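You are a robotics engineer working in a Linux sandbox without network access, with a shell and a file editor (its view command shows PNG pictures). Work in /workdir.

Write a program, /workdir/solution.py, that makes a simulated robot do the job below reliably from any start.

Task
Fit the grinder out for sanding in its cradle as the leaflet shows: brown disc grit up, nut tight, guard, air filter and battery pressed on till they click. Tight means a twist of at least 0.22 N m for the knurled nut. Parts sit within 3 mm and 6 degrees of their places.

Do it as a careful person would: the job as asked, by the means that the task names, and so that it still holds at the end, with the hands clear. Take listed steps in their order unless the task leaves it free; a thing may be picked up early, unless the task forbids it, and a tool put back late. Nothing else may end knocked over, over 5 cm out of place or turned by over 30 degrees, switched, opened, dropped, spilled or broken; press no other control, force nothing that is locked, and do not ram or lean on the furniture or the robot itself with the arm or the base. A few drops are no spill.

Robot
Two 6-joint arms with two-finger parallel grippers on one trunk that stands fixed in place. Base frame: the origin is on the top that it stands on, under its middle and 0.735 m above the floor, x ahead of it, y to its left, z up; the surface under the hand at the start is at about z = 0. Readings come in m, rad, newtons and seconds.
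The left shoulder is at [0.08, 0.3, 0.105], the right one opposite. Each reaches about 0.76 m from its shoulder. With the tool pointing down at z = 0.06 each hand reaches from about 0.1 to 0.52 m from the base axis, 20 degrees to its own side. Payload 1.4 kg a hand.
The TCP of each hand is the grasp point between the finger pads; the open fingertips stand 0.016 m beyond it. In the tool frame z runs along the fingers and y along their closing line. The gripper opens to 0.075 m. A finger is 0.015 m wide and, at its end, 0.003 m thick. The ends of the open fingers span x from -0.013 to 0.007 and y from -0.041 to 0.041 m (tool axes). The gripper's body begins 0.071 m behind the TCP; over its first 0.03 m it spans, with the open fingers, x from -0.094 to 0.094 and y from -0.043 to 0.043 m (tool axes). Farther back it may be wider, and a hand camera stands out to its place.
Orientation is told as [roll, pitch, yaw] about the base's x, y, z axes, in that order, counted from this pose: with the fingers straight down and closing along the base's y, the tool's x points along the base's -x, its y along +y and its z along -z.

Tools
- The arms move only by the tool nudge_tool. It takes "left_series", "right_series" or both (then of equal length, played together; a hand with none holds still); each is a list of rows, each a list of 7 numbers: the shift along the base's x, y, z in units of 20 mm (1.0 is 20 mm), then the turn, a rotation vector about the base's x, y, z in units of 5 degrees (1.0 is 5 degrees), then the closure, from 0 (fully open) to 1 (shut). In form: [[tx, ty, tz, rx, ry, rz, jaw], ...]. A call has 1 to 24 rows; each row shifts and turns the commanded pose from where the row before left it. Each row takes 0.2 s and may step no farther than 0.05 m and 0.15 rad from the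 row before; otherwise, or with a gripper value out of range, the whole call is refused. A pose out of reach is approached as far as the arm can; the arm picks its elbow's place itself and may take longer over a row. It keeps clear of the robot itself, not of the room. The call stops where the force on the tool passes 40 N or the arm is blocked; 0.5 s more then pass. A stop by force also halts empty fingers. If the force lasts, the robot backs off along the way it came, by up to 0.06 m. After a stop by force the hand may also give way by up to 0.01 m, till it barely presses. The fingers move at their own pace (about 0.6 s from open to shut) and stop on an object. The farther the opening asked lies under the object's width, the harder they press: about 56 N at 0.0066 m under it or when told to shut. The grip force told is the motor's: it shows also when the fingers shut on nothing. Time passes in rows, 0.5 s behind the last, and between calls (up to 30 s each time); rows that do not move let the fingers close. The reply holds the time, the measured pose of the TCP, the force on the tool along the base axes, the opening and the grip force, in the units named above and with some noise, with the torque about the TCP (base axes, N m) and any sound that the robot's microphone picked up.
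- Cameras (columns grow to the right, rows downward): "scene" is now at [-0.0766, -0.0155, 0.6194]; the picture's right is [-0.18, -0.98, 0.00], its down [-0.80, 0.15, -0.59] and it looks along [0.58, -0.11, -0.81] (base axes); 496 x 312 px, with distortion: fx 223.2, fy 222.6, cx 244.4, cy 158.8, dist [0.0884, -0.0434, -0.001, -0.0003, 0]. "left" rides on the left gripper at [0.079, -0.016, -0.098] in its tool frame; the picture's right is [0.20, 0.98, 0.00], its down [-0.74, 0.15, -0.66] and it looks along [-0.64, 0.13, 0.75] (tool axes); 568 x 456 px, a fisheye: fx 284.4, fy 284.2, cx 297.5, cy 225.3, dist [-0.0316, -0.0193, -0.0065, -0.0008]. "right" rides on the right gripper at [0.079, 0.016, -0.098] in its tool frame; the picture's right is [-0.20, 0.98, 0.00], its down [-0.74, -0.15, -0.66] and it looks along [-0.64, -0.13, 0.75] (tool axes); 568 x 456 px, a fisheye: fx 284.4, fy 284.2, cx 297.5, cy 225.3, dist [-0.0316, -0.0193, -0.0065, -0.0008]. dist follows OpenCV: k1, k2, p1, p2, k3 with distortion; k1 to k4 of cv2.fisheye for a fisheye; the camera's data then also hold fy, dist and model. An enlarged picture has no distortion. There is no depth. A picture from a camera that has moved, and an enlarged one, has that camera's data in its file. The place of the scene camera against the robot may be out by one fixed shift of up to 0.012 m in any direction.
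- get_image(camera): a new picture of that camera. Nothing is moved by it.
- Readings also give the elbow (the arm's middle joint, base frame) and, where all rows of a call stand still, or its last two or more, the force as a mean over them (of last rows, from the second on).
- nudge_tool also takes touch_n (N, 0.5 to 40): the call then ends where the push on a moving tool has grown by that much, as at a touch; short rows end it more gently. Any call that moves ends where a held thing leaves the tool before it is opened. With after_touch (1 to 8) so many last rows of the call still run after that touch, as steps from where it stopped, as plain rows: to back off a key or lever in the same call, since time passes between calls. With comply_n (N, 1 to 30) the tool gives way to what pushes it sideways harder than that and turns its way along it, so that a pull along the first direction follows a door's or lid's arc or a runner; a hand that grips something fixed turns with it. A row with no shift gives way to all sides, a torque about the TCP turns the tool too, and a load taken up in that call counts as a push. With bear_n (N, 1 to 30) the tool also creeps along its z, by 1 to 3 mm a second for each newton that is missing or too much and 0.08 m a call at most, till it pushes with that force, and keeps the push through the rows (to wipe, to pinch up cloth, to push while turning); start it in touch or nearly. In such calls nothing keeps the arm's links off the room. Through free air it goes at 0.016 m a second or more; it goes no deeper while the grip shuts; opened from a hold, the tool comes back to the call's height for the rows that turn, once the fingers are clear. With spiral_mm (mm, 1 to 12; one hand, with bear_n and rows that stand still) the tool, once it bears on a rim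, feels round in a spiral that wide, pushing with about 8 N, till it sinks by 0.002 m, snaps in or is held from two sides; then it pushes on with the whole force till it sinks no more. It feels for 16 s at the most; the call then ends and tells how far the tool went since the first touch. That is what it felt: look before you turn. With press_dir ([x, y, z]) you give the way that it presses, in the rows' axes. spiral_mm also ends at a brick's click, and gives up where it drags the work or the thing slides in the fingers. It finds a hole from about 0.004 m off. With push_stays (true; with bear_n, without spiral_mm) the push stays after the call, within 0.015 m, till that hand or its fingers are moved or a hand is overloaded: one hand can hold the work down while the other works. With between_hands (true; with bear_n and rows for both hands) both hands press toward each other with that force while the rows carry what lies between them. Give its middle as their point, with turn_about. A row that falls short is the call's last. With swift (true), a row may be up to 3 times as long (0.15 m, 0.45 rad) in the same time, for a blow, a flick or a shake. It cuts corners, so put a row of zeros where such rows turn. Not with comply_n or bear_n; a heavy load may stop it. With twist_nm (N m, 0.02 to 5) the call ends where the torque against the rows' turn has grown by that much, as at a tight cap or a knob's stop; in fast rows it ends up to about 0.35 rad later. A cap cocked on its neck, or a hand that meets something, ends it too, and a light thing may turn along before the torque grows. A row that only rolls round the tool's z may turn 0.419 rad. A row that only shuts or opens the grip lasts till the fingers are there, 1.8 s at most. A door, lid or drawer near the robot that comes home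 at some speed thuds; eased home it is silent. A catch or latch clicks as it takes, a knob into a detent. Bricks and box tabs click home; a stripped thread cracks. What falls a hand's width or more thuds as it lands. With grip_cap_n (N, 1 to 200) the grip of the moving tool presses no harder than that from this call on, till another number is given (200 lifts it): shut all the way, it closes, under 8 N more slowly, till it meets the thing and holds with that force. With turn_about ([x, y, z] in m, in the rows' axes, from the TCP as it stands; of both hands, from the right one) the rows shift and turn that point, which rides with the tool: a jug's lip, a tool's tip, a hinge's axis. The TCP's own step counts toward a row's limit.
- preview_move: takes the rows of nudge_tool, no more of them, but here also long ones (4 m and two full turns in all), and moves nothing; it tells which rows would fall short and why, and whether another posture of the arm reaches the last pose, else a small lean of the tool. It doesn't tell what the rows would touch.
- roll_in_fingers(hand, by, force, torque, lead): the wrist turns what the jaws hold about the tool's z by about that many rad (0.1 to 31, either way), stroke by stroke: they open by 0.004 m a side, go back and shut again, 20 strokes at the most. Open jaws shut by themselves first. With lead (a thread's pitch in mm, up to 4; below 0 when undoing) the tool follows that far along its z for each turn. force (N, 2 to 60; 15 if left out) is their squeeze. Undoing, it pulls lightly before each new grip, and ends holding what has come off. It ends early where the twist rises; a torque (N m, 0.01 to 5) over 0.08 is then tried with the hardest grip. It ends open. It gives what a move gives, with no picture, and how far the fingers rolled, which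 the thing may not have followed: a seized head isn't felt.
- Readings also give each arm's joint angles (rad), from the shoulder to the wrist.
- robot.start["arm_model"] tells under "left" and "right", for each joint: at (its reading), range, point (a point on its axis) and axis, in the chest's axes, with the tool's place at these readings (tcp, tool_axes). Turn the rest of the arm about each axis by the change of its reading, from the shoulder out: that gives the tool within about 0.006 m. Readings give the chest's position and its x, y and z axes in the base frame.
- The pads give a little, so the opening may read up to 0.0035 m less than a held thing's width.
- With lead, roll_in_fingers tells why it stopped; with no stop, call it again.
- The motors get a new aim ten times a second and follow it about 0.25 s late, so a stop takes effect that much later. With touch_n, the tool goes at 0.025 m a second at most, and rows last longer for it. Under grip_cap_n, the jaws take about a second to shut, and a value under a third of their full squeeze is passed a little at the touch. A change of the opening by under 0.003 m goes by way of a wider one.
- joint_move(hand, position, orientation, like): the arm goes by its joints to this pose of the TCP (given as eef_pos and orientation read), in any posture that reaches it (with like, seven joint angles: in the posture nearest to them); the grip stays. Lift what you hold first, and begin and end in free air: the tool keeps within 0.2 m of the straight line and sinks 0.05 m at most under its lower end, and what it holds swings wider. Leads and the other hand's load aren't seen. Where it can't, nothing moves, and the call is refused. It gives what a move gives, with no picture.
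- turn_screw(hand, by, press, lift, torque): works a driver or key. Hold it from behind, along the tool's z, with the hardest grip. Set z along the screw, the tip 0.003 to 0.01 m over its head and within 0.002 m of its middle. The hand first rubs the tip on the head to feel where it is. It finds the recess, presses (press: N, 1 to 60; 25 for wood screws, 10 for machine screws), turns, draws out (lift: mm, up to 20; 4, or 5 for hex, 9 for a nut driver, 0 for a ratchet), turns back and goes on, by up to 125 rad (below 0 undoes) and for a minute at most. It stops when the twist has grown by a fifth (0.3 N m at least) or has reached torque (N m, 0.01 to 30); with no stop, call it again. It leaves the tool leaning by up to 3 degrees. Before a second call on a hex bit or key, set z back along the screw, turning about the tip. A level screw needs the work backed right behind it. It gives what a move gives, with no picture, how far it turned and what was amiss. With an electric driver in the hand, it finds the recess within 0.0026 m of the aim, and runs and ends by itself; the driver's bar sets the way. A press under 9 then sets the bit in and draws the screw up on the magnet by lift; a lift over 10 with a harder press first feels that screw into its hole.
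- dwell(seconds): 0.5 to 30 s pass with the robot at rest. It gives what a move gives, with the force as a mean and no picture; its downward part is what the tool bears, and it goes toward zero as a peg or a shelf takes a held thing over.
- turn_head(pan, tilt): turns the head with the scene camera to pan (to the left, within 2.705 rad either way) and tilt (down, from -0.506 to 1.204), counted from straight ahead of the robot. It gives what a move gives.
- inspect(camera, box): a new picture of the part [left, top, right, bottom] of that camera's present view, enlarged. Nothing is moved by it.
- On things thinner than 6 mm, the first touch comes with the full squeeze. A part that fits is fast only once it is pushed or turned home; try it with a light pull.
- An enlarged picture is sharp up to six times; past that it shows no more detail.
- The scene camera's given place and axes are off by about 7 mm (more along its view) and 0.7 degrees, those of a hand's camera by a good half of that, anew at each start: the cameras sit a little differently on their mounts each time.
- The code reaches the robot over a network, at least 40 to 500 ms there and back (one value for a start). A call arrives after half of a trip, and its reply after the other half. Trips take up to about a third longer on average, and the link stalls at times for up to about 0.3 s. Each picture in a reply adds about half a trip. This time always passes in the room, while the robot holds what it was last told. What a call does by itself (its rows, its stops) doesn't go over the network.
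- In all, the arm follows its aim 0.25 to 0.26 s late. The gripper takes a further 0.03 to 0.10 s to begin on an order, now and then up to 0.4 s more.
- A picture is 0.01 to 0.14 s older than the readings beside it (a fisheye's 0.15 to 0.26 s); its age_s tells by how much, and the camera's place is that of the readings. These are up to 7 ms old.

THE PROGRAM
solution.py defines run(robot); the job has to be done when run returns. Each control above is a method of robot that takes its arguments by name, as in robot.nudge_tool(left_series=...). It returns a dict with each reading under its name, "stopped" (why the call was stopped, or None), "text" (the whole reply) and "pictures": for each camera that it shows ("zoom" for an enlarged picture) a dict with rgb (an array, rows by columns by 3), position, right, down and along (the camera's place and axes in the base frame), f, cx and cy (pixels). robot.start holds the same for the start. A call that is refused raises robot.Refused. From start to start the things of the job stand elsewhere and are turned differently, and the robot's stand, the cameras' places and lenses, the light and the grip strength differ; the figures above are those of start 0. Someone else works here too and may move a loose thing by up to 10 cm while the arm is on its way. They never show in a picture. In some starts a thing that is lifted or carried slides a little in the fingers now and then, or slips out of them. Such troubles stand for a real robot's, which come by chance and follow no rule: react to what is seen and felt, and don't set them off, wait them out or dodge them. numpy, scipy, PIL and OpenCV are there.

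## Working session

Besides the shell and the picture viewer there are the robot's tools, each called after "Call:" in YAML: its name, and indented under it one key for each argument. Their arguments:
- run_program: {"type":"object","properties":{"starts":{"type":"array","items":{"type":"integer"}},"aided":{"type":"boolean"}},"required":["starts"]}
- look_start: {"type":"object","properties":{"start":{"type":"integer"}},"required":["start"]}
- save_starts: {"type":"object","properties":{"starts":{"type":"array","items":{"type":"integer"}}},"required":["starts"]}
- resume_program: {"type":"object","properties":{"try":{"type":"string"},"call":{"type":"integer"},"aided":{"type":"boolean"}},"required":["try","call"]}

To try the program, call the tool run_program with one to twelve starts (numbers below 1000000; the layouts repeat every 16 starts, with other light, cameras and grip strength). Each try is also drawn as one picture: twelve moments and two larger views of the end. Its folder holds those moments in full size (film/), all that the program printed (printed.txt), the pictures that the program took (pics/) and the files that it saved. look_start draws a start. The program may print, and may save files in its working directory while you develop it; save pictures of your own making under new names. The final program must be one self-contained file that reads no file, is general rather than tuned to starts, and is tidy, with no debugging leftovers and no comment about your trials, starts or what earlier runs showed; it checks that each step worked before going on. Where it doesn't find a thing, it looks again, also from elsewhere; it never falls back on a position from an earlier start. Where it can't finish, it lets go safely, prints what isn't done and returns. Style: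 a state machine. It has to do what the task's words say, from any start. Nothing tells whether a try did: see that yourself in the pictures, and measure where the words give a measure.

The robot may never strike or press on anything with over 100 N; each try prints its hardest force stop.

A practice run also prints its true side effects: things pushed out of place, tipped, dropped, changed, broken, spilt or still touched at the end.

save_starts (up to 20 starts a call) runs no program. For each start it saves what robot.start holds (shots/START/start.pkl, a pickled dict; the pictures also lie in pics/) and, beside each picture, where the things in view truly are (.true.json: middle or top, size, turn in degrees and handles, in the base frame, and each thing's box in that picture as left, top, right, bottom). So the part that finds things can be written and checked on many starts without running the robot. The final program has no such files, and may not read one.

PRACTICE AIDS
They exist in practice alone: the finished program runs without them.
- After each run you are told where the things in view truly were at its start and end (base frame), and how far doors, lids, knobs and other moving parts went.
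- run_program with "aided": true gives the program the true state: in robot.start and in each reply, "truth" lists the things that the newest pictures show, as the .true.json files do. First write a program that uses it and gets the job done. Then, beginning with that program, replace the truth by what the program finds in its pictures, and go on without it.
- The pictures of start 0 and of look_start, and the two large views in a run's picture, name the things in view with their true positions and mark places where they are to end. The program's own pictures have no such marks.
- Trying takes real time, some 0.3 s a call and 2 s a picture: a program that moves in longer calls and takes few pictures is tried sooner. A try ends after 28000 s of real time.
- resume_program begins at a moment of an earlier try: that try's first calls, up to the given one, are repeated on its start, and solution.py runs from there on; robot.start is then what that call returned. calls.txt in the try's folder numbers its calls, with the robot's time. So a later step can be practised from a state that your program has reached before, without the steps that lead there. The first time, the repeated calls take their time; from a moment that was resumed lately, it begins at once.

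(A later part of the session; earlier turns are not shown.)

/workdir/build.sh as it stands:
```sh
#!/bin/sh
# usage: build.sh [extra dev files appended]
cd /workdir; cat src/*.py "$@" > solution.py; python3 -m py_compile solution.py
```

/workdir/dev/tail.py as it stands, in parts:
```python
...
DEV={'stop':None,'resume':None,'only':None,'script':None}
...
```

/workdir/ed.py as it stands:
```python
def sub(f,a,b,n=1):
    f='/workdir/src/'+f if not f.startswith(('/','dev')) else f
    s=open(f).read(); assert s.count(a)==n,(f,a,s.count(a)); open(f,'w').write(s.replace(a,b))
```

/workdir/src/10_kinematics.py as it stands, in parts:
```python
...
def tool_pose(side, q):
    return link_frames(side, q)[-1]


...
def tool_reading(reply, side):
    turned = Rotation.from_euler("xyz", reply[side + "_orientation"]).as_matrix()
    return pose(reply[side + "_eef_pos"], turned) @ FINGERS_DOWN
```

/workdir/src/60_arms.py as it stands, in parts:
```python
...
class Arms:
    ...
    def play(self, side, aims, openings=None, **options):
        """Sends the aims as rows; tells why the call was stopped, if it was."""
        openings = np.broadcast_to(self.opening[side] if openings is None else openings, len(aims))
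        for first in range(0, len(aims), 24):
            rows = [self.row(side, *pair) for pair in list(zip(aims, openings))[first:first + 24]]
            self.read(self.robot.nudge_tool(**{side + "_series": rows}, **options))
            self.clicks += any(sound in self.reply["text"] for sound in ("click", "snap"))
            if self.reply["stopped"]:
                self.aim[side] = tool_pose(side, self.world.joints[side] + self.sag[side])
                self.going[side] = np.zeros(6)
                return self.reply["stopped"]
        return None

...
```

```bash
cd /workdir && cat src/20_shapes.py
```

```text
# ---------------------------------------------------------------------------------------------------------------------
# Shapes: edges for the cameras, convex solids for occlusion and clearance. The builders' measures are in mm.
# ---------------------------------------------------------------------------------------------------------------------

CREASE, OUTLINE, MARK, ROUND = range(4)


class Shape:
    """An edge sample holds its place, its direction, the normals of the two faces at it, a radius and a kind."""

    def __init__(self, step=3.0):
        self.step, self.samples, self.solids, self.patches = step, [], [], []

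    def _edge(self, P, direction, first, second, radius, kind):
        if second is None:
            second, kind = first, MARK
        columns = (P * MM, unit(direction), unit(first), unit(second), [radius * MM], [kind])
        self.samples.append(np.hstack([np.broadcast_to(c, (len(P), np.shape(c)[-1])) for c in columns]))

    def line(self, A, B, first, second=None, radius=0.0, kind=CREASE):
        A, B = np.array(A, float), np.array(B, float)
        count = max(2, round(norm(B - A) / self.step))
        self._edge(A + (np.arange(count)[:, None] + 0.5) / count * (B - A), B - A, first, second, radius, kind)

    def arc(self, R, z, first, second=None, radius=0.0, kind=CREASE, span=(0, 360), at=(0, 0, 0), axes=np.eye(3)):
        """An arc about the third axis; its faces' normals are given as (outward, along the axis)."""
        count = round(max(R / self.step, 3) * (span[1] - span[0]) * DEG)
        out, up = circle(count, *span) @ axes, axes[2]
        normals = [n and n[0] * out + n[1] * up for n in (first, second)]
        self._edge(at + R * out + z * up, np.cross(up, out), *normals, radius, kind)

    def rod(self, A, B, R, side=(0, 0, 0)):
        """The two outlines of a cylinder, or the one toward the given side."""
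        self.line(A, B, side, side, R, ROUND)
        self.line(B, A, side, side, R, ROUND)

    def solid(self, points):
        self.solids.append(np.array(points, float) * MM)

    def drum(self, *levels, at=(0, 0, 0)):
        """A round solid through the given (radius, height) pairs."""
        self.solid(np.vstack([at + R * circle(16 if R > 10 else 8) + z * EZ for R, z in levels]))

    def block(self, low, high):
        self.solid(list(product(*zip(low, high))))

    def box(self, corner, opposite, radius=0.0, kind=CREASE, skip=()):
        """A block and its edges, but for those of the faces in skip, given as (axis, 0 or 1)."""
        low, high = np.minimum(corner, opposite) * 1.0, np.maximum(corner, opposite) * 1.0
        ends, axes = np.array([low + radius, high - radius]), np.eye(3)
        for k, a, b in product(range(3), (0, 1), (0, 1)):
            i, j = (k + 1) % 3, (k + 2) % 3
            if (i, a) not in skip and (j, b) not in skip:
                A, B = ends.copy()
                A[i] = B[i] = ends[a, i]
                A[j] = B[j] = ends[b, j]
                self.line(A, B, axes[i] * (2 * a - 1), axes[j] * (2 * b - 1), radius, kind)
        self.block(low + 0.3 * radius, high - 0.3 * radius)

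    def patch(self, colour, points):
        """Points at which a picture of the thing shows this colour."""
        self.patches.append((colour, np.array(points, float) * MM))

    def finish(self):
        A = np.vstack(self.samples or [np.zeros((0, 14))])
        self.P, self.direction, self.first, self.second = np.split(A[:, :12], 4, axis=1)
        self.radius, self.kind = A[:, 12:13], A[:, 13]
        faces = [np.unique(ConvexHull(points).equations.round(6), axis=0) for points in self.solids]
        self.planes, self.starts = np.vstack(faces), np.cumsum([0] + [len(f) for f in faces[:-1]])
        corners = np.vstack(self.solids)
        self.low, self.high = corners.min(0), corners.max(0)
        self.middle, self.reach = (self.low + self.high) / 2, norm(self.high - self.low) / 2
        points = np.vstack([corners, self.P])
        self.skin = points[np.unique((points / 0.008).round(), axis=0, return_index=True)[1]]
        return self

    def contour(self, eye):
        """The edges as seen from the eye: points, outward normals, whether they face it, whether they are outline."""
        sight = unit(self.P - eye)
        a, b = (self.first * sight).sum(1), (self.second * sight).sum(1)
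        mean, normal = unit(self.first + self.second), unit(np.cross(self.direction, sight))
        rounded, outward = self.kind == ROUND, (normal * mean).sum(1) >= 0
        outline = rounded | (a * b < 0)
        grazed = unit(normal - sight * self.radius / norm(self.P - eye, axis=1, keepdims=True))
        normal = np.where(rounded[:, None], grazed, np.where(outward[:, None], normal, -normal))
        facing = np.where(rounded, outward, outline | ((np.maximum(a, b) < -0.12) & (self.kind != OUTLINE)))
        facing &= np.abs((self.direction * sight).sum(1)) < 0.97
        return self.P + self.radius * np.where(outline[:, None], normal, mean), normal, facing, outline

    def hides(self, eye, X, slack=0.002):
        """Which of the points X lie behind this thing as seen from the eye."""
        length, sight = norm(X - eye, axis=1), unit(X - eye)
        hidden = norm(np.cross(sight, self.middle - eye), axis=1) < self.reach
        rate = sight[hidden] @ self.planes[:, :3].T
        rate[np.abs(rate) < 1e-9] = 1e-9
        way = -(self.planes[:, :3] @ eye + self.planes[:, 3]) / rate
        enter = np.maximum.reduceat(np.where(rate < 0, way, -9), self.starts, 1)
        leave = np.minimum.reduceat(np.where(rate > 0, way, 9), self.starts, 1)
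        hidden[hidden] = ((enter < leave) & (leave > 0) & (enter < length[hidden, None] - slack)).any(1)
        return hidden

    def distance(self, X, matters):
        """A lower bound of the points' distances from the thing; it is close where they are under matters."""
        distance = np.maximum(self.low - X, X - self.high).max(-1)
        near = distance < matters
        heights = X[near] @ self.planes[:, :3].T + self.planes[:, 3]
        distance[near] = np.maximum(distance[near], np.maximum.reduceat(heights, self.starts, 1).min(1))
        return distance


def lattice(*values):
    return list(product(*values))


def grinder_shape():
    """Origin under the spindle on the table, x toward the battery, y along the side handle."""
    s = Shape()
    s.rod((0, 0, 125), (0, 0, 161.5), 4.6)
    s.arc(4.4, 163.7, (0, 1))
    s.drum((4.7, 121), (4.7, 164))
    s.arc(8.8, 121.7, (0, 1))
    s.arc(20.1, 119.8, (0, 1), (1, 0), 1.9)
    s.rod((0, 0, 100), (0, 0, 119), 22)
    s.arc(22, 98.6, (0, 1), (1, 0))
    s.drum((22, 98), (22, 121.5))
    head, motor, grip = (33.1, 33.0, 104.9, 16.3), (28.3, 46.8, 102.0, 22.7), (24.4, 49.6, 98.7, 16.0)

    def section(x, half, low, high, r):
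        return [(x, side * (half - r + r * np.cos(a)), z + up * r * np.sin(a))
                for side in (-1, 1) for z, up in ((low + r, -1), (high - r, 1)) for a in np.arange(4) * np.pi / 6]

    for x, (half, low, high, r) in ((40.2, head), (115.4, motor)):
        s.line((x, r - half, high), (x, half - r, high), EZ)
        for side, span in ((1, (0, 90)), (-1, (90, 180))):
            s.line((x, side * half, low + r), (x, side * half, high - r), side * EY)
            s.arc(r, 0, (1, 0), span=span, at=(x, side * (half - r), high - r), axes=np.array([EY, EZ, EX]))
    for (x0, x1, (half, low, high, r)), side in product(((20, 50, head), (75, 115, motor), (132, 180, grip)), (-1, 1)):
        for z, up in ((low + r, -1), (high - r, 1)):
            s.line((x0, side * (half - r), z), (x1, side * (half - r), z), side * EY, up * EZ, r, OUTLINE)
    s.solid(section(-31, 12, 45, 85, 8) + section(-15, *head) + section(52, *head))
    s.solid(section(52, *head) + section(70, *motor))
    s.solid(section(70, *motor) + section(116, *motor))
    s.solid(section(115, *grip) + section(190, *grip))
    s.solid(section(188, *grip) + section(206, 27, 30, 109, 6))
    s.box((205.6, -28.8, 28.3), (215.1, 28.8, 111.4), 1.4)
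    for side in (-1, 1):
        s.box((215.1, side * 20.4, 33.3), (223.5, side * 29, 103.5), 0.5)
        s.box((220.4, side * 14.6, 33.3), (223.5, side * 20.4, 103.5), 0.5, skip=[(1, int(side > 0))])
        for x in (136.8 + 5.5 * slot + edge for slot in range(6) for edge in (0, 2.6)):
            s.line((x, side * 24.2, 60), (x, side * 24.2, 84), side * EY)
    s.box((70.4, -32.9, 67.9), (94.7, -22, 80.7), 1.5)
    s.rod((2, 70, 73.6), (2, 120, 73.6), 14.4)
    s.solid([(2 + 15 * x, y, 73.6 + 15 * z) for x, z, _ in circle(8) for y in (30, 135)])
    s.patch("purple", lattice(range(48, 112, 8), (-14, 0, 14), (88, 96)))
    s.patch("dark", lattice(range(125, 200, 10), (-10, 10), (70, 90)) + lattice([2], range(60, 130, 8), [74]))
    s.patch("grey", lattice((-12, 0, 12, 24), (-14, 0, 14), (80, 98)))
    return s.finish()


def cradle_shape():
    """In the frame of a grinder that lies in its place."""
    s, foot = Shape(4.0), [(2, 0)]
    s.box((-59.4, -60, 0), (235.5, 60, 13.3), 0.3)
    s.box((-47.4, -29.1, 13.3), (-32.3, 29.1, 79.3), 0.3, skip=foot)
    s.box((-33.2, -33.9, 13.3), (11.8, 33.9, 38.3), 0.3, skip=foot)
    for side in (-1, 1):
        s.box((30.8, side * 34.8, 13.3), (56.2, side * 49.6, 83.9), 0.3, skip=foot)
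        s.box((196.9, side * 30.5, 13.3), (218.3, side * 45.5, 78.9), 0.3, skip=foot)
        for x in (-47.4, 100.8):
            s.arc(3.6, 15.1, (0, 1), at=(x, side * 48.1, 0))
    return s.finish()


def guard_shape():
    """Origin in the middle of the ring's underside, x toward the shield."""
    s, half = Shape(), (-90, 90)
    s.arc(23, 14.7, (0, 1), (-1, 0), kind=OUTLINE)
    s.arc(23, 0, (0, -1), (-1, 0), kind=OUTLINE)
    s.arc(27.7, 14.7, (0, 1), (1, 0), kind=OUTLINE, span=(90, 270))
    s.arc(27.7, 0, (0, -1), (1, 0))
    s.rod((0, 0, 1), (0, 0, 13.7), 27.7)
    for R, z, first, second in ((58, 53.4, (0, 1), (1, 0)), (56, 53.4, (0, 1), (-1, 0)),
                                (58, 17.4, (1, -1), (1, 0)), (54.2, 13.6, (0, -1), (1, -1))):
        s.arc(R, z, first, second, kind=OUTLINE, span=half)
    s.rod((0, 0, 17.4), (0, 0, 52.4), 58, EX)
    for side in (-1, 1):
        s.line((0, side * 58, 17.4), (0, side * 58, 53.4), side * EY, -EX, kind=OUTLINE)
        s.line((0, side * 56, 17.4), (0, side * 56, 53.4), -side * EY, -EX, kind=OUTLINE)
        s.line((0, side * 27.7, 14.7), (0, side * 53, 14.7), EZ, -EX, kind=OUTLINE)
        s.line((0, side * 27.7, 13.6), (0, side * 53, 13.6), -EZ, -EX, kind=OUTLINE)
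    for radii, heights, first, last, count in (((23.3, 27.7), (0, 14.7), 0, 360, 12), ((27, 55), (13.4, 14.9), *half, 6),
                                               ((56.3, 58), (16, 53.4), *half, 12)):
        angles = np.linspace(first, last, count + 1) * DEG
        for pair in zip(angles, angles[1:]):
            s.solid([(r * np.cos(a), r * np.sin(a), z) for r, a, z in product(radii, pair, heights)])
    s.box((-35.9, -7.9, 0.8), (-27.3, 7.9, 14.4), 1.0, OUTLINE)
    s.patch("dark", np.vstack([R * circle(12, -80, 80) + z * EZ for R, z in ((57, 45), (57, 25), (40, 14))]))
    s.patch("orange", lattice((-33, -30), (-4, 0, 4), (7, 13)))
    return s.finish()


def flange_shape():
    s = Shape(2.0)
    s.arc(5.9, 7.6, (0, 1), (-1, 1))
    s.arc(18.7, 7.3, (0, 1), (1, 0), 0.3)
    s.arc(18.7, 0.3, (0, -1), (1, 0), 0.3)
    s.rod((0, 0, 0.3), (0, 0, 7.3), 19)
    s.drum((19, 0), (19, 7.6))
    s.patch("grey", np.vstack([R * circle(12) + 7.6 * EZ for R in (9, 15)]))
    return s.finish()


def nut_shape():
    s = Shape(2.0)
    s.arc(5.4, 14, (0, 1), (-1, 0))
    s.arc(18.5, 14, (0, 1), (1, 1))
    s.arc(19.5, 11.5, (1, 1), (1, 0), kind=OUTLINE)
    s.arc(19.5, 2.9, (1, -1), (1, 0), kind=OUTLINE)
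    s.arc(16.5, 0, (0, -1), (1, -0.6))
    s.rod((0, 0, 2.9), (0, 0, 11.5), 19.8)
    s.drum((16.3, 0), (19.5, 2.9), (19.5, 11.5), (18.3, 14))
    s.patch("gold", np.vstack([R * circle(12) + z * EZ for R, z in ((9, 14), (15, 14), (16, 6))]))
    return s.finish()


def pad_shape():
    s = Shape()
    s.arc(5, 18, (0, 1), (-1, 0))
    s.arc(49, 17.2, (0, 1), (1, 0), 0.8, OUTLINE)
    s.arc(49.8, 11.5, (0.2, -1), (1, 0))
    s.rod((0, 0, 11.5), (0, 0, 17), 49.8)
    s.arc(17, 0, (0, -1), (1, -0.3))
    s.arc(18.8, 4.7, (0.2, -1), (1, -0.3))
    s.drum((18.8, 4.7), (50, 11.5), (50, 18))
    s.drum((17, 0), (18.8, 4.7))
    s.patch("red", np.vstack([R * circle(16) + 17 * EZ for R in (20, 44)]))
    return s.finish()


def disc_shape(colour):
    s = Shape()
    s.arc(49.6, 0.5, (0.01, 1), (0.01, -1), 0.5)
    s.drum((50, 0), (50, 1))
    s.patch(colour, np.vstack([R * circle(16) + EZ for R in (20, 44)]))
    return s.finish()


def stand_shape():
    s = Shape()
    s.rod((0, 0, 12), (0, 0, 58), 14.8)
    s.arc(25.1, 6.6, (0, 1), (1, 0), 1.0)
    s.arc(26.1, 0, (0, -1), (1, 0))
    for levels in (((26.1, 0), (26.1, 7.6)), ((15, 0), (15, 60)), ((4, 60), (4, 66))):
        s.drum(*levels)
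    return s.finish()


def filter_shape():
    """Origin between its feet, x along the body that it straddles."""
    s = Shape()
    s.box((-20.9, -28.4, 40.4), (20.9, 28.4, 44.1), 1.3, OUTLINE)
    for side in (-1, 1):
        s.box((-20.9, side * 24.6, 0), (20.9, side * 28.4, 40.4), 1.3, OUTLINE, skip=[(2, 1)])
    s.patch("orange", lattice((-17, -6, 6, 17), (-25, -12, 0, 12, 25), [44]) + lattice((-18, 18), (-27, 27), (8, 25)))
    return s.finish()


def battery_shape():
    """Origin in its underside, x away from the tongue."""
    s = Shape()
    s.box((-16.6, -31.3, 0), (27.5, 31.3, 98.6), 4.8, OUTLINE)
    s.box((-25, -20.3, 5.4), (-21.1, 20.3, 74.6), 0.5, OUTLINE)
    s.box((-21.1, -14.1, 5.4), (-16.6, 14.1, 74.6), 0.5, OUTLINE)
    s.box((-12.7, -12.9, 98.1), (1.1, 12.9, 100.6), 0.6, OUTLINE)
    for side in (-1, 1):
        s.line((19.6, side * 31.3, 6), (19.6, side * 31.3, 90.6), side * EY)
    s.patch("dark", lattice((-11, 22), (-26, 26), (8, 35, 62, 90)) + lattice((8, 16), (-20, 0, 20), [98]))
    s.patch("orange", lattice((-9, -3), (-8, 0, 8), [100]))
    return s.finish()


@lru_cache(maxsize=64)
def hand_shape(gap):
    """In the tool frame, with the fingers this many mm apart."""
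    s, outlines = Shape(2.5), ((5.2, 3.1, 16), (6.7, 7.2, -13), (8.5, 19.9, -47.5))
    back = ((-5.8, 0.6, 16), (-19.6, 0.6, 0), (-57.6, 2.3, -48))
    for sign in (-1, 1):
        def at(x, y, z):
            return np.array([x, sign * (gap / 2 + y), z])

        inward, front = -sign * EY, [at(*p) for p in outlines]
        s.line(at(5.2, 0.6, 15), at(8.1, 0.6, -40), EX, inward, kind=OUTLINE)
        s.line(at(5.2, 0.6, 16), at(*back[0]), EZ, inward, kind=OUTLINE)
        s.line(at(5.2, 1.1, 16), at(5.2, 2.6, 16), EZ, EX, kind=OUTLINE)
        for k, (A, B) in enumerate(zip(front, front[1:])):
            s.line(A, B, EX, sign * np.cross(A - B, EX), kind=OUTLINE)
            s.line(at(*back[k]), at(*back[k + 1]), inward, EZ - 1.2 * EX, kind=OUTLINE)
        s.solid([at(x, y, z) for z, xs, thick in ((16, (-5.8, 5.2), 3.1), (0, (-19.6, 6), 5.4), (-13, (-30, 6.7), 7.2))
                 for x in xs for y in (0.4, thick)])
        s.solid([at(x, y, z) for z, xs, thick in ((-13, (-30, 6.7), 7.2), (-48, (-58, 8.5), 20), (-71, (-80, 9), 23))
                 for x in xs for y in (0.4, thick)])
    s.block((-94, -45, -101), (12, 45, -68))
    return s.finish()


def row_of_balls(A, B, radius, count):
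    return [(*p, radius) for p in np.linspace(A, B, count)]


# Balls (x, y, z, radius) that cover the links, by the index of their frames.
LINK_BALLS = {link: np.array(balls) * MM for link, balls in {
    1: row_of_balls((0, 0, 0), (0, 0, 264), 50, 7),
    2: row_of_balls((0, 0, 10), (50, 0, 60), 48, 2) + row_of_balls((90, 0, 60), (215, 0, 60), 40, 5),
    3: row_of_balls((0, -14, 0), (0, 14, 0), 36, 2) + row_of_balls((35, 0, 45), (74, 0, 65), 42, 2),
    4: row_of_balls((-15, 0, 0), (55, 0, 0), 34, 4),
}.items()}


@lru_cache(maxsize=64)
def hand_balls(side, gap):
    """Points on the fingers and balls that cover the rest of the hand and its camera, in the tool frame."""
    balls = []
    for sign, z in product((-1, 1), (16, 11, 5, -3, -13, -25, -37, -48, -60, -70)):
        front, back, thick = (np.interp(-z, (-16, 0, 13, 48, 71), values) for values in
                              ((5.2, 6, 6.7, 8.5, 9), (-5.8, -19.6, -30, -60, -84), (3.1, 5.4, 7.2, 20, 23)))
        across = np.linspace(back, front, 2 if z > 5 else 3)
        balls += [(x, sign * (gap / 2 + y), z, 0) for x in across for y in (0, thick)]
    balls += [(x, y, -85, 19) for x in (-78, -52, -26, 0) for y in (-30, -10, 10, 30)]
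    camera = (87, -17 * SIDES[side], -108)
    balls += row_of_balls((-10, 0, -127), camera, 13, 7) + [(*camera, 24)]
    return np.array(balls) * MM


def pillar_shape(radius, height):
    s = Shape()
    s.drum((radius, 0), (radius, height))
    return s.finish()


def arm_foot_shape():
    s = Shape()
    s.block((-50, -105, 0), (45, 105, 8))
    s.drum((45, 0), (45, 70))
    return s.finish()


def leaflet_shape(width):
    """Origin in the middle of its foot, x toward its back."""
    s = Shape()
    s.solid([(x, y, z) for x, z in ((0, 0), (0, 15), (85, 275), (200, 275), (200, 0)) for y in (-width / 2, width / 2)])
    return s.finish()
```

```bash
cd /workdir && cat src/30_vision.py; cat go.py; cat dev/tail*.py | head -200; ls dev
```

```text
# ---------------------------------------------------------------------------------------------------------------------
# Pictures, and fitting shapes to them
# ---------------------------------------------------------------------------------------------------------------------

# Middle and spread of each colour against the table's, in log(red / green), log(blue / green) and log(brightness).
COLOURS = {
    "dark": ((-0.14, 0.4, -0.95), (0.16, 0.3, 0.4)),
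    "purple": ((-0.01, 0.73, -0.45), (0.12, 0.15, 0.45)),
    "grey": ((0.0, 0.21, -0.1), (0.22, 0.12, 0.45)),
    "gold": ((0.17, -0.85, -0.5), (0.14, 0.33, 0.5)),
    "orange": ((0.43, -0.38, -0.17), (0.12, 0.22, 0.45)),
    "red": ((1.0, 0.34, -0.1), (0.28, 0.18, 0.45)),
    "brown": ((0.2, 0.08, -0.09), (0.07, 0.09, 0.35)),
    "blue": ((-0.45, 0.61, 0.1), (0.14, 0.17, 0.45)),
    "white": ((-0.17, 0.28, 0.5), (0.09, 0.11, 0.28)),
}


def camera_pose(data):
    axes = Rotation.from_matrix(np.array([data["right"], data["down"], data["along"]]).T)
    return pose(data["position"], axes.as_matrix())


class Picture:
    """A camera's picture and its lens. Points are given in the camera's frame."""

    def __init__(self, camera, data):
        self.camera, self.rgb, self.model, self.dist = camera, data["rgb"], data.get("model"), data.get("dist")
        self.focal, self.centre = np.array([data["f"], data.get("fy", data["f"])]), np.array([data["cx"], data["cy"]])
        self.size = np.array(self.rgb.shape[1::-1])
        self.log = np.log(cv2.GaussianBlur(self.rgb.astype(np.float32), (0, 0), 0.8) + 25)
        self.covered = np.ones(self.rgb.shape[:2], bool)
        self._directed = None

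    @classmethod
    def joined(cls, tiles):
        """One picture out of enlarged ones from the same camera pose."""
        focal = np.mean([tile.focal[0] for tile in tiles])
        low = np.min([-tile.centre / tile.focal for tile in tiles], 0) * focal
        high = np.max([(tile.size - tile.centre) / tile.focal for tile in tiles], 0) * focal
        size = tuple((high - low).astype(int))
        rgb, covered = np.zeros((*size[::-1], 3), np.uint8), np.zeros(size[::-1], bool)
        for tile in tiles:
            scale = focal / tile.focal
            warp = np.c_[np.diag(scale), -low - scale * tile.centre]
            inside = cv2.warpAffine(np.full(tile.rgb.shape[:2], 255, np.uint8), warp, size) == 255
            rgb[inside] = cv2.warpAffine(tile.rgb, warp, size, flags=cv2.INTER_CUBIC)[inside]
            covered |= inside
        whole = cls(tiles[0].camera, {"rgb": rgb, "f": focal, "cx": -low[0], "cy": -low[1]})
        whole.covered = cv2.erode(covered.astype(np.uint8), np.ones((7, 7))) > 0
        return whole

    def project(self, X):
        side, k = X[..., :2], self.dist
        if self.model == "fisheye":
            angle = np.minimum(np.arctan2(norm(side, axis=-1), X[..., 2]), 1.3)[..., None]
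            side = unit(side) * angle * np.polyval([*k[3::-1], 1], angle ** 2)
        else:
            side = side / np.maximum(X[..., 2:], MM)
        if self.model == "radial":
            r2 = np.minimum((side ** 2).sum(-1, keepdims=True), 2.2)
            skew = np.array([k[3], k[2]])
            side = side * (np.polyval([k[4], k[1], k[0], 1], r2) + 2 * (side @ skew)[..., None]) + skew * r2
        return side * self.focal + self.centre

    def value_at(self, layer, u):
        u = np.clip(u + 0.5, 0, self.size - 1).astype(int)
        return layer[..., u[..., 1], u[..., 0]]

    def shows(self, X):
        u = self.project(X)
        return ((u > 3) & (u < self.size - 4)).all(-1) & (unit(X)[..., 2] > 0.47) & self.value_at(self.covered, u)

    def edges_of(self, shape, T, hidden, most=2000):
        """The visible edge samples of a shape at pose T: pixels, pixel normals, and the pixels' rates by its twist."""
        eye = inverse(T)[:3, 3]
        X, normal, facing, outline = shape.contour(eye)
        k = np.flatnonzero(facing & self.shows(carry(T, X)))
        k = k[::len(k) // (2 * most) + 1]
        k = k[~shape.hides(eye, X[k] + 0.0004 * normal[k] * outline[k, None])]
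        k = k[~hidden(carry(T, X[k]))]
        u = self.project(carry(T, X[k]))
        rate = np.stack([(self.project(carry(T, X[k] + 1e-5 * axis)) - u) / 1e-5 for axis in np.eye(3)], 2)
        along = unit(np.einsum("nij,nj->ni", rate, shape.direction[k]))
        return u, along[:, ::-1] * (-1, 1), np.concatenate([rate, np.cross(X[k, None], rate)], 2)

    def edge_layers(self, blur):
        """For eight directions, how much more edge there is near each pixel than in its surroundings."""
        if self._directed is None:
            gx, gy = cv2.Sobel(self.log, cv2.CV_32F, 1, 0) / 4, cv2.Sobel(self.log, cv2.CV_32F, 0, 1) / 4
            xx, xy, yy = (5 * (a * b).mean(2) - 4 * a.mean(2) * b.mean(2) for a, b in ((gx, gx), (gx, gy), (gy, gy)))
            strength, angle = (xx + yy) / (xx + yy + 0.01), 0.5 * np.arctan2(2 * xy, xx - yy)
            self._directed = {0: [strength * np.cos(angle - k * np.pi / 8) ** 12 for k in range(8)]}
        if blur not in self._directed:
            layers = (np.sqrt(cv2.GaussianBlur(a, (0, 0), blur) * blur / 2 + 0.01) for a in self._directed[0])
            self._directed[blur] = np.array([a - 0.8 * cv2.blur(a, (int(6 * blur + 9),) * 2) for a in layers])
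        return self._directed[blur]

    def edge_match(self, U, normals, blur):
        """How well each of the sets of edge pixels U lies on edges of the right direction."""
        direction = np.round(np.arctan2(normals[:, 1], normals[:, 0]) / np.pi * 8).astype(int) % 8
        U = np.clip(U + 0.5, 0, self.size - 1).astype(int)
        return self.edge_layers(blur)[direction, U[..., 1], U[..., 0]].mean(-1)

    def edges_across(self, u, normals, reach):
        """The offsets and weights of the four strongest edges along each normal."""
        steps, along = np.arange(-reach - 2, reach + 3)[:, None], normals[:, None, ::-1] * (-1, 1)
        grids = [(u[:, None] + steps * normals[:, None] + k * along).astype(np.float32) for k in range(-2, 3)]
        profile = np.mean([cv2.remap(self.log, grid, None, cv2.INTER_LINEAR, borderMode=cv2.BORDER_REPLICATE)
                           for grid in grids], 0)
        slope = profile[:, 2:] - profile[:, :-2]
        strength = np.sqrt((slope ** 2).mean(2) + 4 * slope.var(2))
        before, here, after = strength[:, :-2], strength[:, 1:-1], strength[:, 2:]
        peaks = np.where((here >= before) & (here > after), here, 0)
        best = np.arange(len(u))[:, None], np.argsort(-peaks, 1)[:, :4]
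        fine = 0.5 * (before - after)[best] / np.minimum((before - 2 * here + after)[best], -1e-9)
        peaks = peaks[best]
        weights = peaks ** 2 / (peaks ** 2 + 0.06 ** 2) * np.sqrt(peaks / (peaks[:, :1] + 1e-9))
        return best[1] - reach + np.clip(fine, -1, 1), weights

    def tints(self):
        log = np.log(cv2.GaussianBlur(self.rgb.astype(np.float32), (0, 0), 1.0) + 8)
        return np.dstack([log[..., 0] - log[..., 1], log[..., 2] - log[..., 1], log.mean(2)])

    def colour_layers(self, table):
        """For each colour, how well each pixel has it; the points given lie on the bare table."""
        tints = self.tints()
        tints -= np.median(self.value_at(np.moveaxis(tints, 2, 0), self.project(table)), 1)
        return {name: np.exp(-0.125 * (((tints - np.float32(middle)) / np.float32(spread)) ** 2).sum(2) ** 2)
                for name, (middle, spread) in COLOURS.items()}


def pixel_spread(rates, covariance):
    return np.sqrt(np.einsum("nai,ij,naj->n", rates, covariance, rates).mean() / 2)


def rough_fit(picture, u, normals, rates, covariance):
    """Cross-entropy search for the twist that lays the edges best on the picture."""
    random = np.random.default_rng(0)
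    some = random.permutation(len(u))[:300]
    u, normals, rates = u[some], normals[some], rates[some]
    prior, mean = np.linalg.inv(covariance), np.zeros(6)
    for count in (2000, 600, 600, 600, 600):
        blur = min((1.5, 2.5, 4.0, 7.0), key=lambda b: abs(b - pixel_spread(rates, covariance) / 4))
        twists = np.vstack([mean, random.multivariate_normal(mean, covariance, count, method="eigh")])
        scores = picture.edge_match(u + np.einsum("nai,ki->kna", rates, twists), normals, blur)
        best = twists[np.argsort(0.002 * (twists @ prior * twists).sum(1) - scores)[:30]]
        mean, covariance = best[:8].mean(0), np.cov(best.T) + 0.15 * covariance
    return best[0]


@dataclass
class Fit:
    """What a picture tells about a twist, in information form; quality is the share of the edges that were found."""
    quality: float = 0.0
    count: int = 0
    information: np.ndarray = None
    pull: np.ndarray = None


def fit_edges(picture, shape, T, covariance, hidden):
    """Fits the shape, expected at pose T in the camera's frame with this covariance of its twist."""
    twist, prior, fit = np.zeros(6), np.linalg.inv(covariance), Fit()
    u, normals, rates = picture.edges_of(shape, T, hidden)
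    if len(u) < 15:
        return fit
    if pixel_spread(rates, covariance) > 2.0:
        twist = rough_fit(picture, u, normals, rates, covariance)
    for widening in (4.0, 2.0, 1.0):
        u, normals, rates = picture.edges_of(shape, T @ from_twist(twist), hidden)
        if len(u) < 15:
            return Fit()
        per_mm = norm(rates[:, :, :3], axis=(1, 2)) * MM / np.sqrt(2)
        blur, error = np.maximum(0.7, 0.17 * per_mm), np.hypot(0.35, 0.22 * per_mm)
        offsets, weights = picture.edges_across(u, normals, int(2 * widening * np.median(blur)) + 2)
        J = np.einsum("na,nai->ni", normals, rates)
        offsets = offsets + (J @ twist)[:, None]
        for narrowing in (1.4, 1.2, 1.0, 1.0):
            likely = weights * np.exp(-0.5 * ((offsets - (J @ twist)[:, None]).T / (blur * widening * narrowing)).T ** 2)
            found = likely.sum(1) / (likely.sum(1) + 0.15)
            target = (likely * offsets).sum(1) / (likely.sum(1) + 1e-12)
            # Neighbouring samples share their errors, so a whole fit counts only as a few independent ones.
            weight = found / error ** 2 * min(0.3, (40 if widening > 1 else 16) / (found.sum() + 1e-9))
            fit = Fit(found.mean(), len(u), J.T @ (J * weight[:, None]), J.T @ (weight * target))
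            twist = np.linalg.solve(prior + fit.information, fit.pull)
    return fit


#!/usr/bin/env python3
"""go.py [-r run call] [-c 'python code appended'] [-f file]: builds the development solution.py"""
import sys,glob,base64,subprocess
a=sys.argv[1:]; extra=''
while a:
    if a[0]=='-r':
        d=glob.glob(f'/workdir/runs/{a[1]}*')[0]; f=f'{d}/cp/{int(a[2]):03d}.gz'; extra+=f"\nDEV['resume']={base64.b64encode(open(f,'rb').read())!r}\n"; print(d); a=a[3:]
    elif a[0]=='-c': extra+='\n'+a[1]+'\n'; a=a[2:]
    elif a[0]=='-f': extra+='\n'+open(a[1]).read(); a=a[2:]
open('/tmp/extra.py','w').write(extra); subprocess.run('/workdir/build.sh dev/tail0.py dev/tail.py /tmp/extra.py',shell=True)
TN={'guard':'black guard','flange':'steel flange','nut':'knurled nut','pad':'red backing pad','disc':'brown sanding disc','blue disc':'blue sanding disc','filter':'orange air filter','battery':'battery pack','grinder':'cordless grinder'}
DEV={'stop':None,'resume':None,'only':None,'script':None}
_J=[None,None]; _T0=time.time()
def say(*a): print(f"[{_J[1].n:3d} {time.time()-_T0:4.0f}s]",*a,flush=True)
def _overlay(W,pic,name,q):
    if not hasattr(pic,'im'): pic.im=pic.rgb.copy(); pic.n=_J[1].n; pic.k=0
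    T=W.relative(name,pic.camera+' camera')[0]
    u=pic.edges_of(W.shape(name),T,W.hider(W.eye(pic.camera),(name,),pic.camera))[0]
    for p in u: cv2.circle(pic.im,tuple(int(round(v*16)) for v in p),10,(0,255,0) if q>=FAIR_FIT else (255,0,255),-1,cv2.LINE_AA,4)
    pic.k+=1; cv2.putText(pic.im,f"{pic.n} {name} {q:.2f}",(3,13*pic.k),0,0.45,(255,255,0),1)
    os.makedirs('ov',exist_ok=True); cv2.imwrite(f"ov/{pic.n:03d}.jpg",pic.im[...,::-1])
def _wrap_fit(m):
    f0=getattr(World,m)
    def f(W,pic,name,*a,**k):
        if W is not _J[0].world: return f0(W,pic,name,*a,**k)
        c=pic.camera+' camera'; before=W.relative(name,c)[0]; fit=f0(W,pic,name,*a,**k); d=to_twist(inverse(before)@W.relative(name,c)[0])
        say(f"    {m} {pic.camera} {name} q{fit.quality:.2f} n{fit.count} d",d[:3]*1000,d[3:]/DEG); _overlay(W,pic,name,fit.quality)
        return fit
    setattr(World,m,f)
for _m in('observe','track'): _wrap_fit(_m)
def status():
    J,R=_J; o=''
    if J.to_do and J.name in J.world.shapes and 'grinder' in J.world.shapes:
        T,H=J.world.relative(J.name,'grinder'); sd=np.sqrt(np.diag(H@J.world.covariance@H.T))
        if norm(J.off_seat()[:2])<0.03: o+=f" off {J.off_seat()*1000} sd {sd[:3]*1000} lean {lean_of(T)/DEG:.1f} yaw {yaw_of(T)/DEG:.1f}"
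        t=R.log[-1][2].get('truth') or []; t=R.truth.get(TN[J.name])
        if t: o+=f" TRUE {np.array(t['centre'])*1000} z{t['foot_top_z'][0]*1000:.0f} tilt {t['tilt']} yaw {t['yaw']}"
    return o+f" gap {J.world.gap[J.side]*1000:.1f} F {np.array(J.arms.reply[J.side+'_force'])}"
def _wrap(cls,m,show):
    f0=getattr(cls,m)
    def f(s,*a,**k):
        r=f0(s,*a,**k); show(s,a,k,r); return r
    f.__name__=m
    setattr(cls,m,f)
_wrap(Job,'look_at_seat',lambda s,a,k,r: say('  seat',status()))
_wrap(Job,'verify',lambda s,a,k,r: say('  verified',*[f'{n} {s.world.value[n][:3,3]*1000} lean {lean_of(s.world.value[n])/DEG:.1f};' for n in s.world.shapes if s.world.parent[n]=='grinder']))
def _played(s,a,k,r):
    txt=[l for l in s.reply['text'].split('\n') if not l.startswith(('left_','right_','clock','chest','head','left joints','right joints'))]
    if r or txt: say('  PLAY',r,txt)
_wrap(Arms,'play',_played)
def checkpoint(state):
    J,R=_J; W=J.world; os.makedirs('cp',exist_ok=True)
    take=J.take and dict(vars(J.take),grip=vars(J.take.grip))
    d=dict(state=state,world={k:v for k,v in vars(W).items() if k!='shapes'},shapes=list(W.shapes),leaf=W.shapes['leaflet'].high[1]*2000 if 'leaflet' in W.shapes else 0,
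      arms={k:v for k,v in vars(J.arms).items() if k not in('robot','world','reply')},unseen=J.eyes.unseen,lens={c:dict(rgb=np.zeros_like(p.rgb),f=p.focal[0],fy=p.focal[1],cx=p.centre[0],cy=p.centre[1],model=p.model,dist=p.dist) for c,p in J.eyes.lens.items()},
      job={k:v for k,v in vars(J).items() if k not in('world','arms','eyes','planner','chooser','take')},take=take,n=R.n,truth=R.truth)
    import gzip; pickle.dump(d,gzip.open(f'cp/{R.n:03d}.gz','wb'))
def restore(blob):
    import gzip,base64
    J,R=_J; d=pickle.loads(gzip.decompress(base64.b64decode(blob))); W=J.world; W.__dict__.update(d['world'])
    W.shapes={n:KINDS[n].shape if n in KINDS else cradle_shape() if n=='cradle' else leaflet_shape(d['leaf']) if n=='leaflet' else stand_shape() for n in d['shapes']}
    J.arms.__dict__.update(d['arms']); J.eyes.unseen=d['unseen']; J.eyes.lens={c:Picture(c,p) for c,p in d['lens'].items()}
    J.__dict__.update(d['job']); R.n=d['n']; R.truth=d['truth']
    if d['take']: J.take=Take(**dict(d['take'],grip=Grip(**d['take']['grip'])))
    return d['state']
def run(robot):
    R=Logged(robot); 
    if DEV['resume']:
        class A0: start=dict(robot.start)
        if 'left_eef_pos' not in robot.start: R.start=dict({s+k:v for s in SIDES for k,v in(('_eef_pos',[.4,0,.1]),('_orientation',[0,0,0]),('_finger_gap',0.07),('_force',[0,0,0]))},text='')
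    J=Job(R); _J[:]=J,R
    if DEV['only']: J.to_do=list(DEV['only'])
    state=getattr(J,restore(DEV['resume'])) if DEV['resume'] else J.survey
    try:
        if DEV['script']: state=DEV['script'](J,state)
        while state:
            checkpoint(state.__name__)
            say('==',state.__name__,J.to_do[:1],J.side,status() if J.to_do else '')
            if DEV['stop'] and DEV['stop'](J,state.__name__): break
            try: state=state()
            except Setback as e: say('SETBACK',e); state=J.recover(e)
    finally: R.save()

# ======================================= development harness =======================================
import pickle, time, os, sys, traceback
np.set_printoptions(precision=2, suppress=True, linewidth=200)
class Logged:
    def __init__(s, robot):
        s._r, s.log, s.start, s.Refused, s.n, s.truth = robot, [], robot.start, robot.Refused, 0, {}
        s._add('start', {}, robot.start)
    def _add(s, name, kw, r):
        d = {k: v for k, v in r.items()}
        d['pictures'] = {c: dict(p) for c, p in r.get('pictures', {}).items()}
        s.log.append((name, kw, d))
        for t in r.get('truth') or []: s.truth[t['name']] = t
    def __getattr__(s, name):
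        def call(**kw):
            r = getattr(s._r, name)(**kw); s.n += 1; s._add(name, kw, r)
            return r
        return call
    def save(s):
        pickle.dump(s.log, open('log.pkl', 'wb'))
C.py
D.py
L.py
armfit.py
ba.py
dim.json
e1.py
e2.py
e3.py
e4.py
e5.py
fingerfit.py
fit.py
kin.py
kin0.py
lib0.py
lib1.py
models.py
off.py
shape.py
st46.pkl
tail.py
tail0.py
x1.py
```

```bash
cd /workdir && cat dev/D.py dev/C.py dev/x1.py p.sh ed.py build.sh; ls runs; nproc; free -g
```

```text
exec(open('/workdir/dev/L.py').read())
TN={'guard':'black guard','flange':'steel flange','nut':'knurled nut','pad':'red backing pad','disc':'brown sanding disc','blue disc':'blue sanding disc','filter':'orange air filter','battery':'battery pack'}
def survey(s):
    L=loadrun(7 if s<24 else 8,s); tr={}
    for n,k,d in L:
        for t in d.get('truth') or []: tr[t['name']]=t
    W=World(); last=[d for n,k,d in L if 'left_eef_pos' in d][-1]
    for h in SIDES: W.read_arm(h,joint_angles(h,tool_reading(last,h)),last[h+'_finger_gap'])
    Z=[d['pictures']['zoom'] for n,k,d in L if n=='inspect']; pic=Picture.joined([Picture('scene',z) for z in Z])
    W.put('scene camera',camera_pose(Z[0]),spread((6,6,12),0.6))
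    return W,pic,tr
def true_pose(tr,k):
    t=tr[TN[k]]; return shift(*t['centre'][:2],t['foot_top_z'][0])@turn(2,t['yaw']*DEG)@shift({'guard':-.0095,'battery':-.002}.get(k,0))
def overlay(W,pic,names,im=None,col=(0,255,0)):
    im=pic.rgb.copy() if im is None else im
    for n in names:
        T=W.relative(n,pic.camera+' camera')[0]
        u=pic.edges_of(W.shape(n),T,W.hider(W.eye(pic.camera),(n,),pic.camera))[0]
        for p in u: cv2.circle(im,tuple(int(round(v*16)) for v in p),12,col,-1,cv2.LINE_AA,4)
    return im
def crop(W,pic,im,X,r=70,k=3):
    u=pic.project(carry(inverse(W.eye(pic.camera)),np.array([X])))[0].astype(int)
    return cv2.resize(np.pad(im,((r,r),(r,r),(0,0)))[u[1]:u[1]+2*r,u[0]:u[0]+2*r],None,fx=k,fy=k,interpolation=cv2.INTER_CUBIC)
def layout(s,done=()):
    W,pic,tr=survey(s); W.joints={h:PARK.copy() for h in SIDES}
    for n in 'left','right': pass
    E=Eyes(None,W); X,shown=E.in_view(pic,TABLE[::3,::3]); E.find_leaflet(pic,pic.colour_layers(X[shown])['white'])
    g=tr['cordless grinder']['centre']; G=shift(0.36,g[1]+0.096)@turn(2,-np.pi/2); C=spread(1,1)
    W.add('grinder',KINDS['grinder'].shape,G,C); W.add('cradle',cradle_shape(),G,C)
    for k in TN:
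        T=true_pose(tr,k); W.add(k,KINDS[k].shape,T,C)
        if KINDS[k].level: W.add(k+' stand',stand_shape(),shift(*T[:2,3]),C)
    return W
def describe(W,name,t):
    T=t.tool(W.pose(name)); z=T[:3,2]; x=T[:3,0]
    tilt=np.arccos(-z[2])/DEG; head=np.arctan2(*(z[1::-1] if tilt>1 else -x[1::-1]))/DEG
    return f"{t.side[0]} h{head:.0f} t{tilt:.0f}{'v' if t.way[2]==-1 else ''}{'' if t.direct else ' S'} {t.score:.2f}"
exec(open('/workdir/dev/D.py').read())
import gzip
class _FakeRobot:
    start=dict({s+k:v for s in SIDES for k,v in(('_eef_pos',[.4,0.3*SIDES[s],.1]),('_orientation',[0,0,0]),('_finger_gap',0.07),('_force',[0,0,0]))},text='')
def cp(run,call):
    f=glob.glob(f'/workdir/runs/{run}*/cp/{call:03d}.gz')[0]; d=pickle.load(gzip.open(f))
    J=Job(_FakeRobot()); W=J.world; W.__dict__.update(d['world'])
    W.shapes={n:KINDS[n].shape if n in KINDS else cradle_shape() if n=='cradle' else leaflet_shape(d['leaf']) if n=='leaflet' else stand_shape() for n in d['shapes']}
    J.arms.__dict__.update(d['arms']); J.eyes.unseen=d['unseen']; J.eyes.lens={c:Picture(c,p) for c,p in d['lens'].items()}
    J.__dict__.update(d['job']); J.truth=d['truth']
    if d['take']: J.take=Take(**dict(d['take'],grip=Grip(**d['take']['grip'])))
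    return J
def run(robot):
    R=Logged(robot); W=World(); A=Arms(R,W); E=Eyes(R,W)
    try:
        for h in SIDES: E.mount_hand_camera(h,R.start)
        for h in SIDES: A.follow(h,[np.r_[W.joints[h][0],PARK[1:]]])
        E.mount_scene_camera()
        for k,(h,t,r,gap) in enumerate(((-30,70,0,.05),(-30,70,90,.05),(-30,70,-90,.05),(-60,60,45,.0),(-20,100,0,.075))):
            T=shift(0.36,0.12,0.33)@pointing(h*DEG,t*DEG,r*DEG); q=joint_angles('left',T); print(q,joint_room(q))
            A.follow('left',[q],opening=gap); print(to_twist(inverse(T)@W.pose('left'))*1000,A.sag['left']*1000)
            if k==0:
                c=np.array([0.33,-0.06,0.36]); 
                T2=shift(*c)@pointing(90*DEG,75*DEG); q=joint_angles('right',T2); print(q,joint_room(q)); A.follow('right',[q])
            P=carry(W.pose('left'),hand_shape(75).skin)
            E.close_up('scene',P); E.close_up('right',P)
        # repeatability of settle
        A.follow('right',[PARK])
        rng=np.random.default_rng(0)
        T0=shift(0.36,0.09,0.24)@pointing(-35*DEG,35*DEG); A.follow('left',[joint_angles('left',shift(z=.03)@T0)])
        for k in range(14):
            T=shift(*rng.normal(0,.002,3))@T0
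            A.settle('left',T); e=(W.pose('left')[:3,3]-T[:3,3])*1000
            o=f"settle {e} q {(W.true_joints('left')-joint_angles('left',T))*1000}"
            if k%2:
                for j in range(2):
                    T=shift(z=-.008)@T; A.glide('left',T,SLOW); o+=f" down {(W.pose('left')[:3,3]-T[:3,3])*1000}"
            print(o)
        print(A.reply['text'])
    finally: R.save()
#!/bin/sh
# p.sh RUN [from to]: short view of a run's prints
f=$(ls -d /workdir/runs/$1* | head -1)/printed.txt
sed -e 's/ sd \[[^]]*\]//' -e 's/  */ /g' -e 's/\[ /[/g' $f | awk -v a=${2:-0} -v b=${3:-99999} '{n=$1; gsub(/\[/,"",n); if (n+0>=a && n+0<=b || n+0==0) print}' | cut -c1-${4:-170}
def sub(f,a,b,n=1):
    f='/workdir/src/'+f if not f.startswith(('/','dev')) else f
    s=open(f).read(); assert s.count(a)==n,(f,a,s.count(a)); open(f,'w').write(s.replace(a,b))
#!/bin/sh
# usage: build.sh [extra dev files appended]
cd /workdir; cat src/*.py "$@" > solution.py; python3 -m py_compile solution.py
002_start0
003_start0
004_start2
005_start12
006_start28
007_start16
007_start17
007_start18
007_start19
007_start20
007_start21
007_start22
007_start23
008_start24
008_start25
008_start26
008_start27
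008_start28
008_start29
008_start30
008_start31
009_start2
010_start2
011_start2
012_start2
013_start2
014_start2
015_start2
016_start2
017_start2
018_start2
019_start2
020_start2
021_start2
2
               total        used        free      shared  buff/cache   available
Mem:               3           0           3           0           0           3
Swap:              0           0           0
```

```bash
cd /workdir && python3 - <<'E'
from ed import sub
sub('60_arms.py',"self.aim[side] = tool_pose(side, self.world.joints[side] + self.sag[side])","self.aim[side] = tool_reading(self.reply, side)")
E
./go.py -c "DEV['only']=['filter','battery']"
```

```text
(no output)
```

Call:
run_program:
  starts: [2]
  aided: true

```text
start 2: the program ran to its end; ended at 46 s after 19 calls; force stops 0; side effects: ag filter is still touched; picture: runs/022_start2/film.png
truly, at the start (base frame, m): steel flange middle [0.266, -0.083, 0.004], turned -161.0 degrees; red backing pad middle [0.28, 0.24, 0.069], turned -90.0 degrees; brown sanding disc middle [0.42, 0.24, 0.061], turned -90.0 degrees; black guard middle [0.259, -0.251, 0.027], turned -76.0 degrees; knurled nut middle [0.465, 0.019, 0.007], turned 35.0 degrees; orange air filter middle [0.257, 0.081, 0.022], turned 110.0 degrees; battery pack middle [0.512, -0.233, 0.05], turned 68.0 degrees; blue sanding disc middle [0.36, 0.37, 0.061], turned -90.0 degrees; cordless grinder middle [0.411, -0.006, 0.096], turned -90.0 degrees; torch middle [0.67, 0.44, 0.022], turned -102.0 degrees; lid middle [0.67, -0.47, 0.153], turned -80.0 degrees; penetrating oil can middle [0.67, -0.47, 0.081], turned -80.0 degrees; leaflet middle [0.636, 0.059, 0.133], turned -85.0 degrees
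truly, at the end (base frame, m): steel flange middle [0.266, -0.083, 0.004], turned -161.0 degrees; red backing pad middle [0.28, 0.24, 0.069], turned -90.0 degrees; brown sanding disc middle [0.42, 0.24, 0.061], turned -90.0 degrees; black guard middle [0.259, -0.251, 0.027], turned -76.0 degrees; knurled nut middle [0.465, 0.019, 0.007], turned 35.0 degrees; orange air filter middle [0.255, 0.08, 0.072], turned 110.0 degrees; battery pack middle [0.512, -0.233, 0.05], turned 68.0 degrees; cordless grinder middle [0.411, -0.006, 0.096], turned -90.0 degrees; blue sanding disc middle [0.36, 0.37, 0.061], turned -90.0 degrees; leaflet middle [0.636, 0.059, 0.133], turned -85.0 degrees
[  0    0s] == survey ['filter'] left  gap 75.1 F [ 0.2 -0.2 -0.1]
[  0    1s]     observe left left q0.86 n101 d [-6.44  3.44 11.46] [-0.07  0.1  -0.09]
[  0    1s]     observe right right q0.83 n102 d [-0.11 -1.18 -3.15] [ 0.46  0.1  -0.05]
[ 10   21s]     observe scene grinder q0.71 n588 d [ -0.85 -10.7   12.2 ] [0.2  0.44 0.51]
[ 10   21s]     observe scene cradle q0.70 n443 d [-0.73 -1.09 -0.04] [-0.52 -0.21 -0.25]
[ 10   21s]     observe scene pad q0.86 n124 d [ 0.73 -0.72 -0.58] [-0.14  0.25 -1.19]
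[ 10   22s]     observe scene blue disc q0.86 n104 d [ 0.52 -0.84  0.24] [ 0.14  0.25 -0.  ]
[ 10   22s]     observe scene disc q0.82 n104 d [-1.25  0.5   0.5 ] [-0.03 -0.48  0.  ]
[ 10   24s]     observe scene battery q0.79 n231 d [0.05 0.49 0.07] [ 0.09  0.21 -2.27]
[ 10   25s]     observe scene guard q0.81 n219 d [ 0.67  0.06 -0.47] [0.01 0.03 4.13]
[ 10   26s]     observe scene filter q0.83 n123 d [ 0.83 -0.85  0.06] [0.01 0.06 1.22]
[ 10   27s]     observe scene nut q0.84 n60 d [-3.16 -0.27 -0.11] [0.02 0.04 0.42]
[ 10   27s]     observe scene flange q0.71 n110 d [ 0.04  0.8  -0.03] [ 0.02 -0.01  0.44]
[ 10   27s] == find ['filter'] left  TRUE [257.  81.  22.] z0 tilt 0 yaw 110.0 gap 75.1 F [-0.8 -0.9 -1.1]
[ 10   27s] == approach ['filter'] left  TRUE [257.  81.  22.] z0 tilt 0 yaw 110.0 gap 75.1 F [-0.8 -0.9 -1.1]
[ 13   44s]     observe right grinder q0.68 n136 d [-8.25 -7.67  7.94] [1.12 1.06 3.38]
[ 13   44s]     observe right pad q0.80 n85 d [3.   1.44 0.21] [ 0.68 -0.5  -0.29]
[ 13   44s]     observe right filter q0.82 n120 d [0.25 1.07 0.98] [ 0.42  0.12 -0.06]
[ 13   44s]     track right filter q0.82 n120 d [0.04 0.03 0.02] [ 0.03 -0.01  0.01]
[ 13   44s] == grasp ['filter'] right  TRUE [257.  81.  22.] z0 tilt 0 yaw 110.0 gap 74.9 F [-0.9 -2.2  1.1]
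[ 15   51s]     track right filter q0.85 n124 d [0.46 0.5  0.81] [-0.03 -0.09 -0.09]
[ 17   54s] == lift ['filter'] right  TRUE [258.  82.  22.] z0 tilt 0 yaw 110.0 gap 56.3 F [ 0.9 -0.8  3.7]
[ 19   59s]     track right filter q0.84 n127 d [-2.41  0.67 -3.78] [0.48 0.79 0.26]
[ 19   59s] == carry ['filter'] right  TRUE [255.  79.  71.] z49 tilt 1 yaw 110.0 gap 56.3 F [ 0.6 -0.4 -3.1]
[ 19   60s] SETBACK no clear way was found
no clear way was found
```

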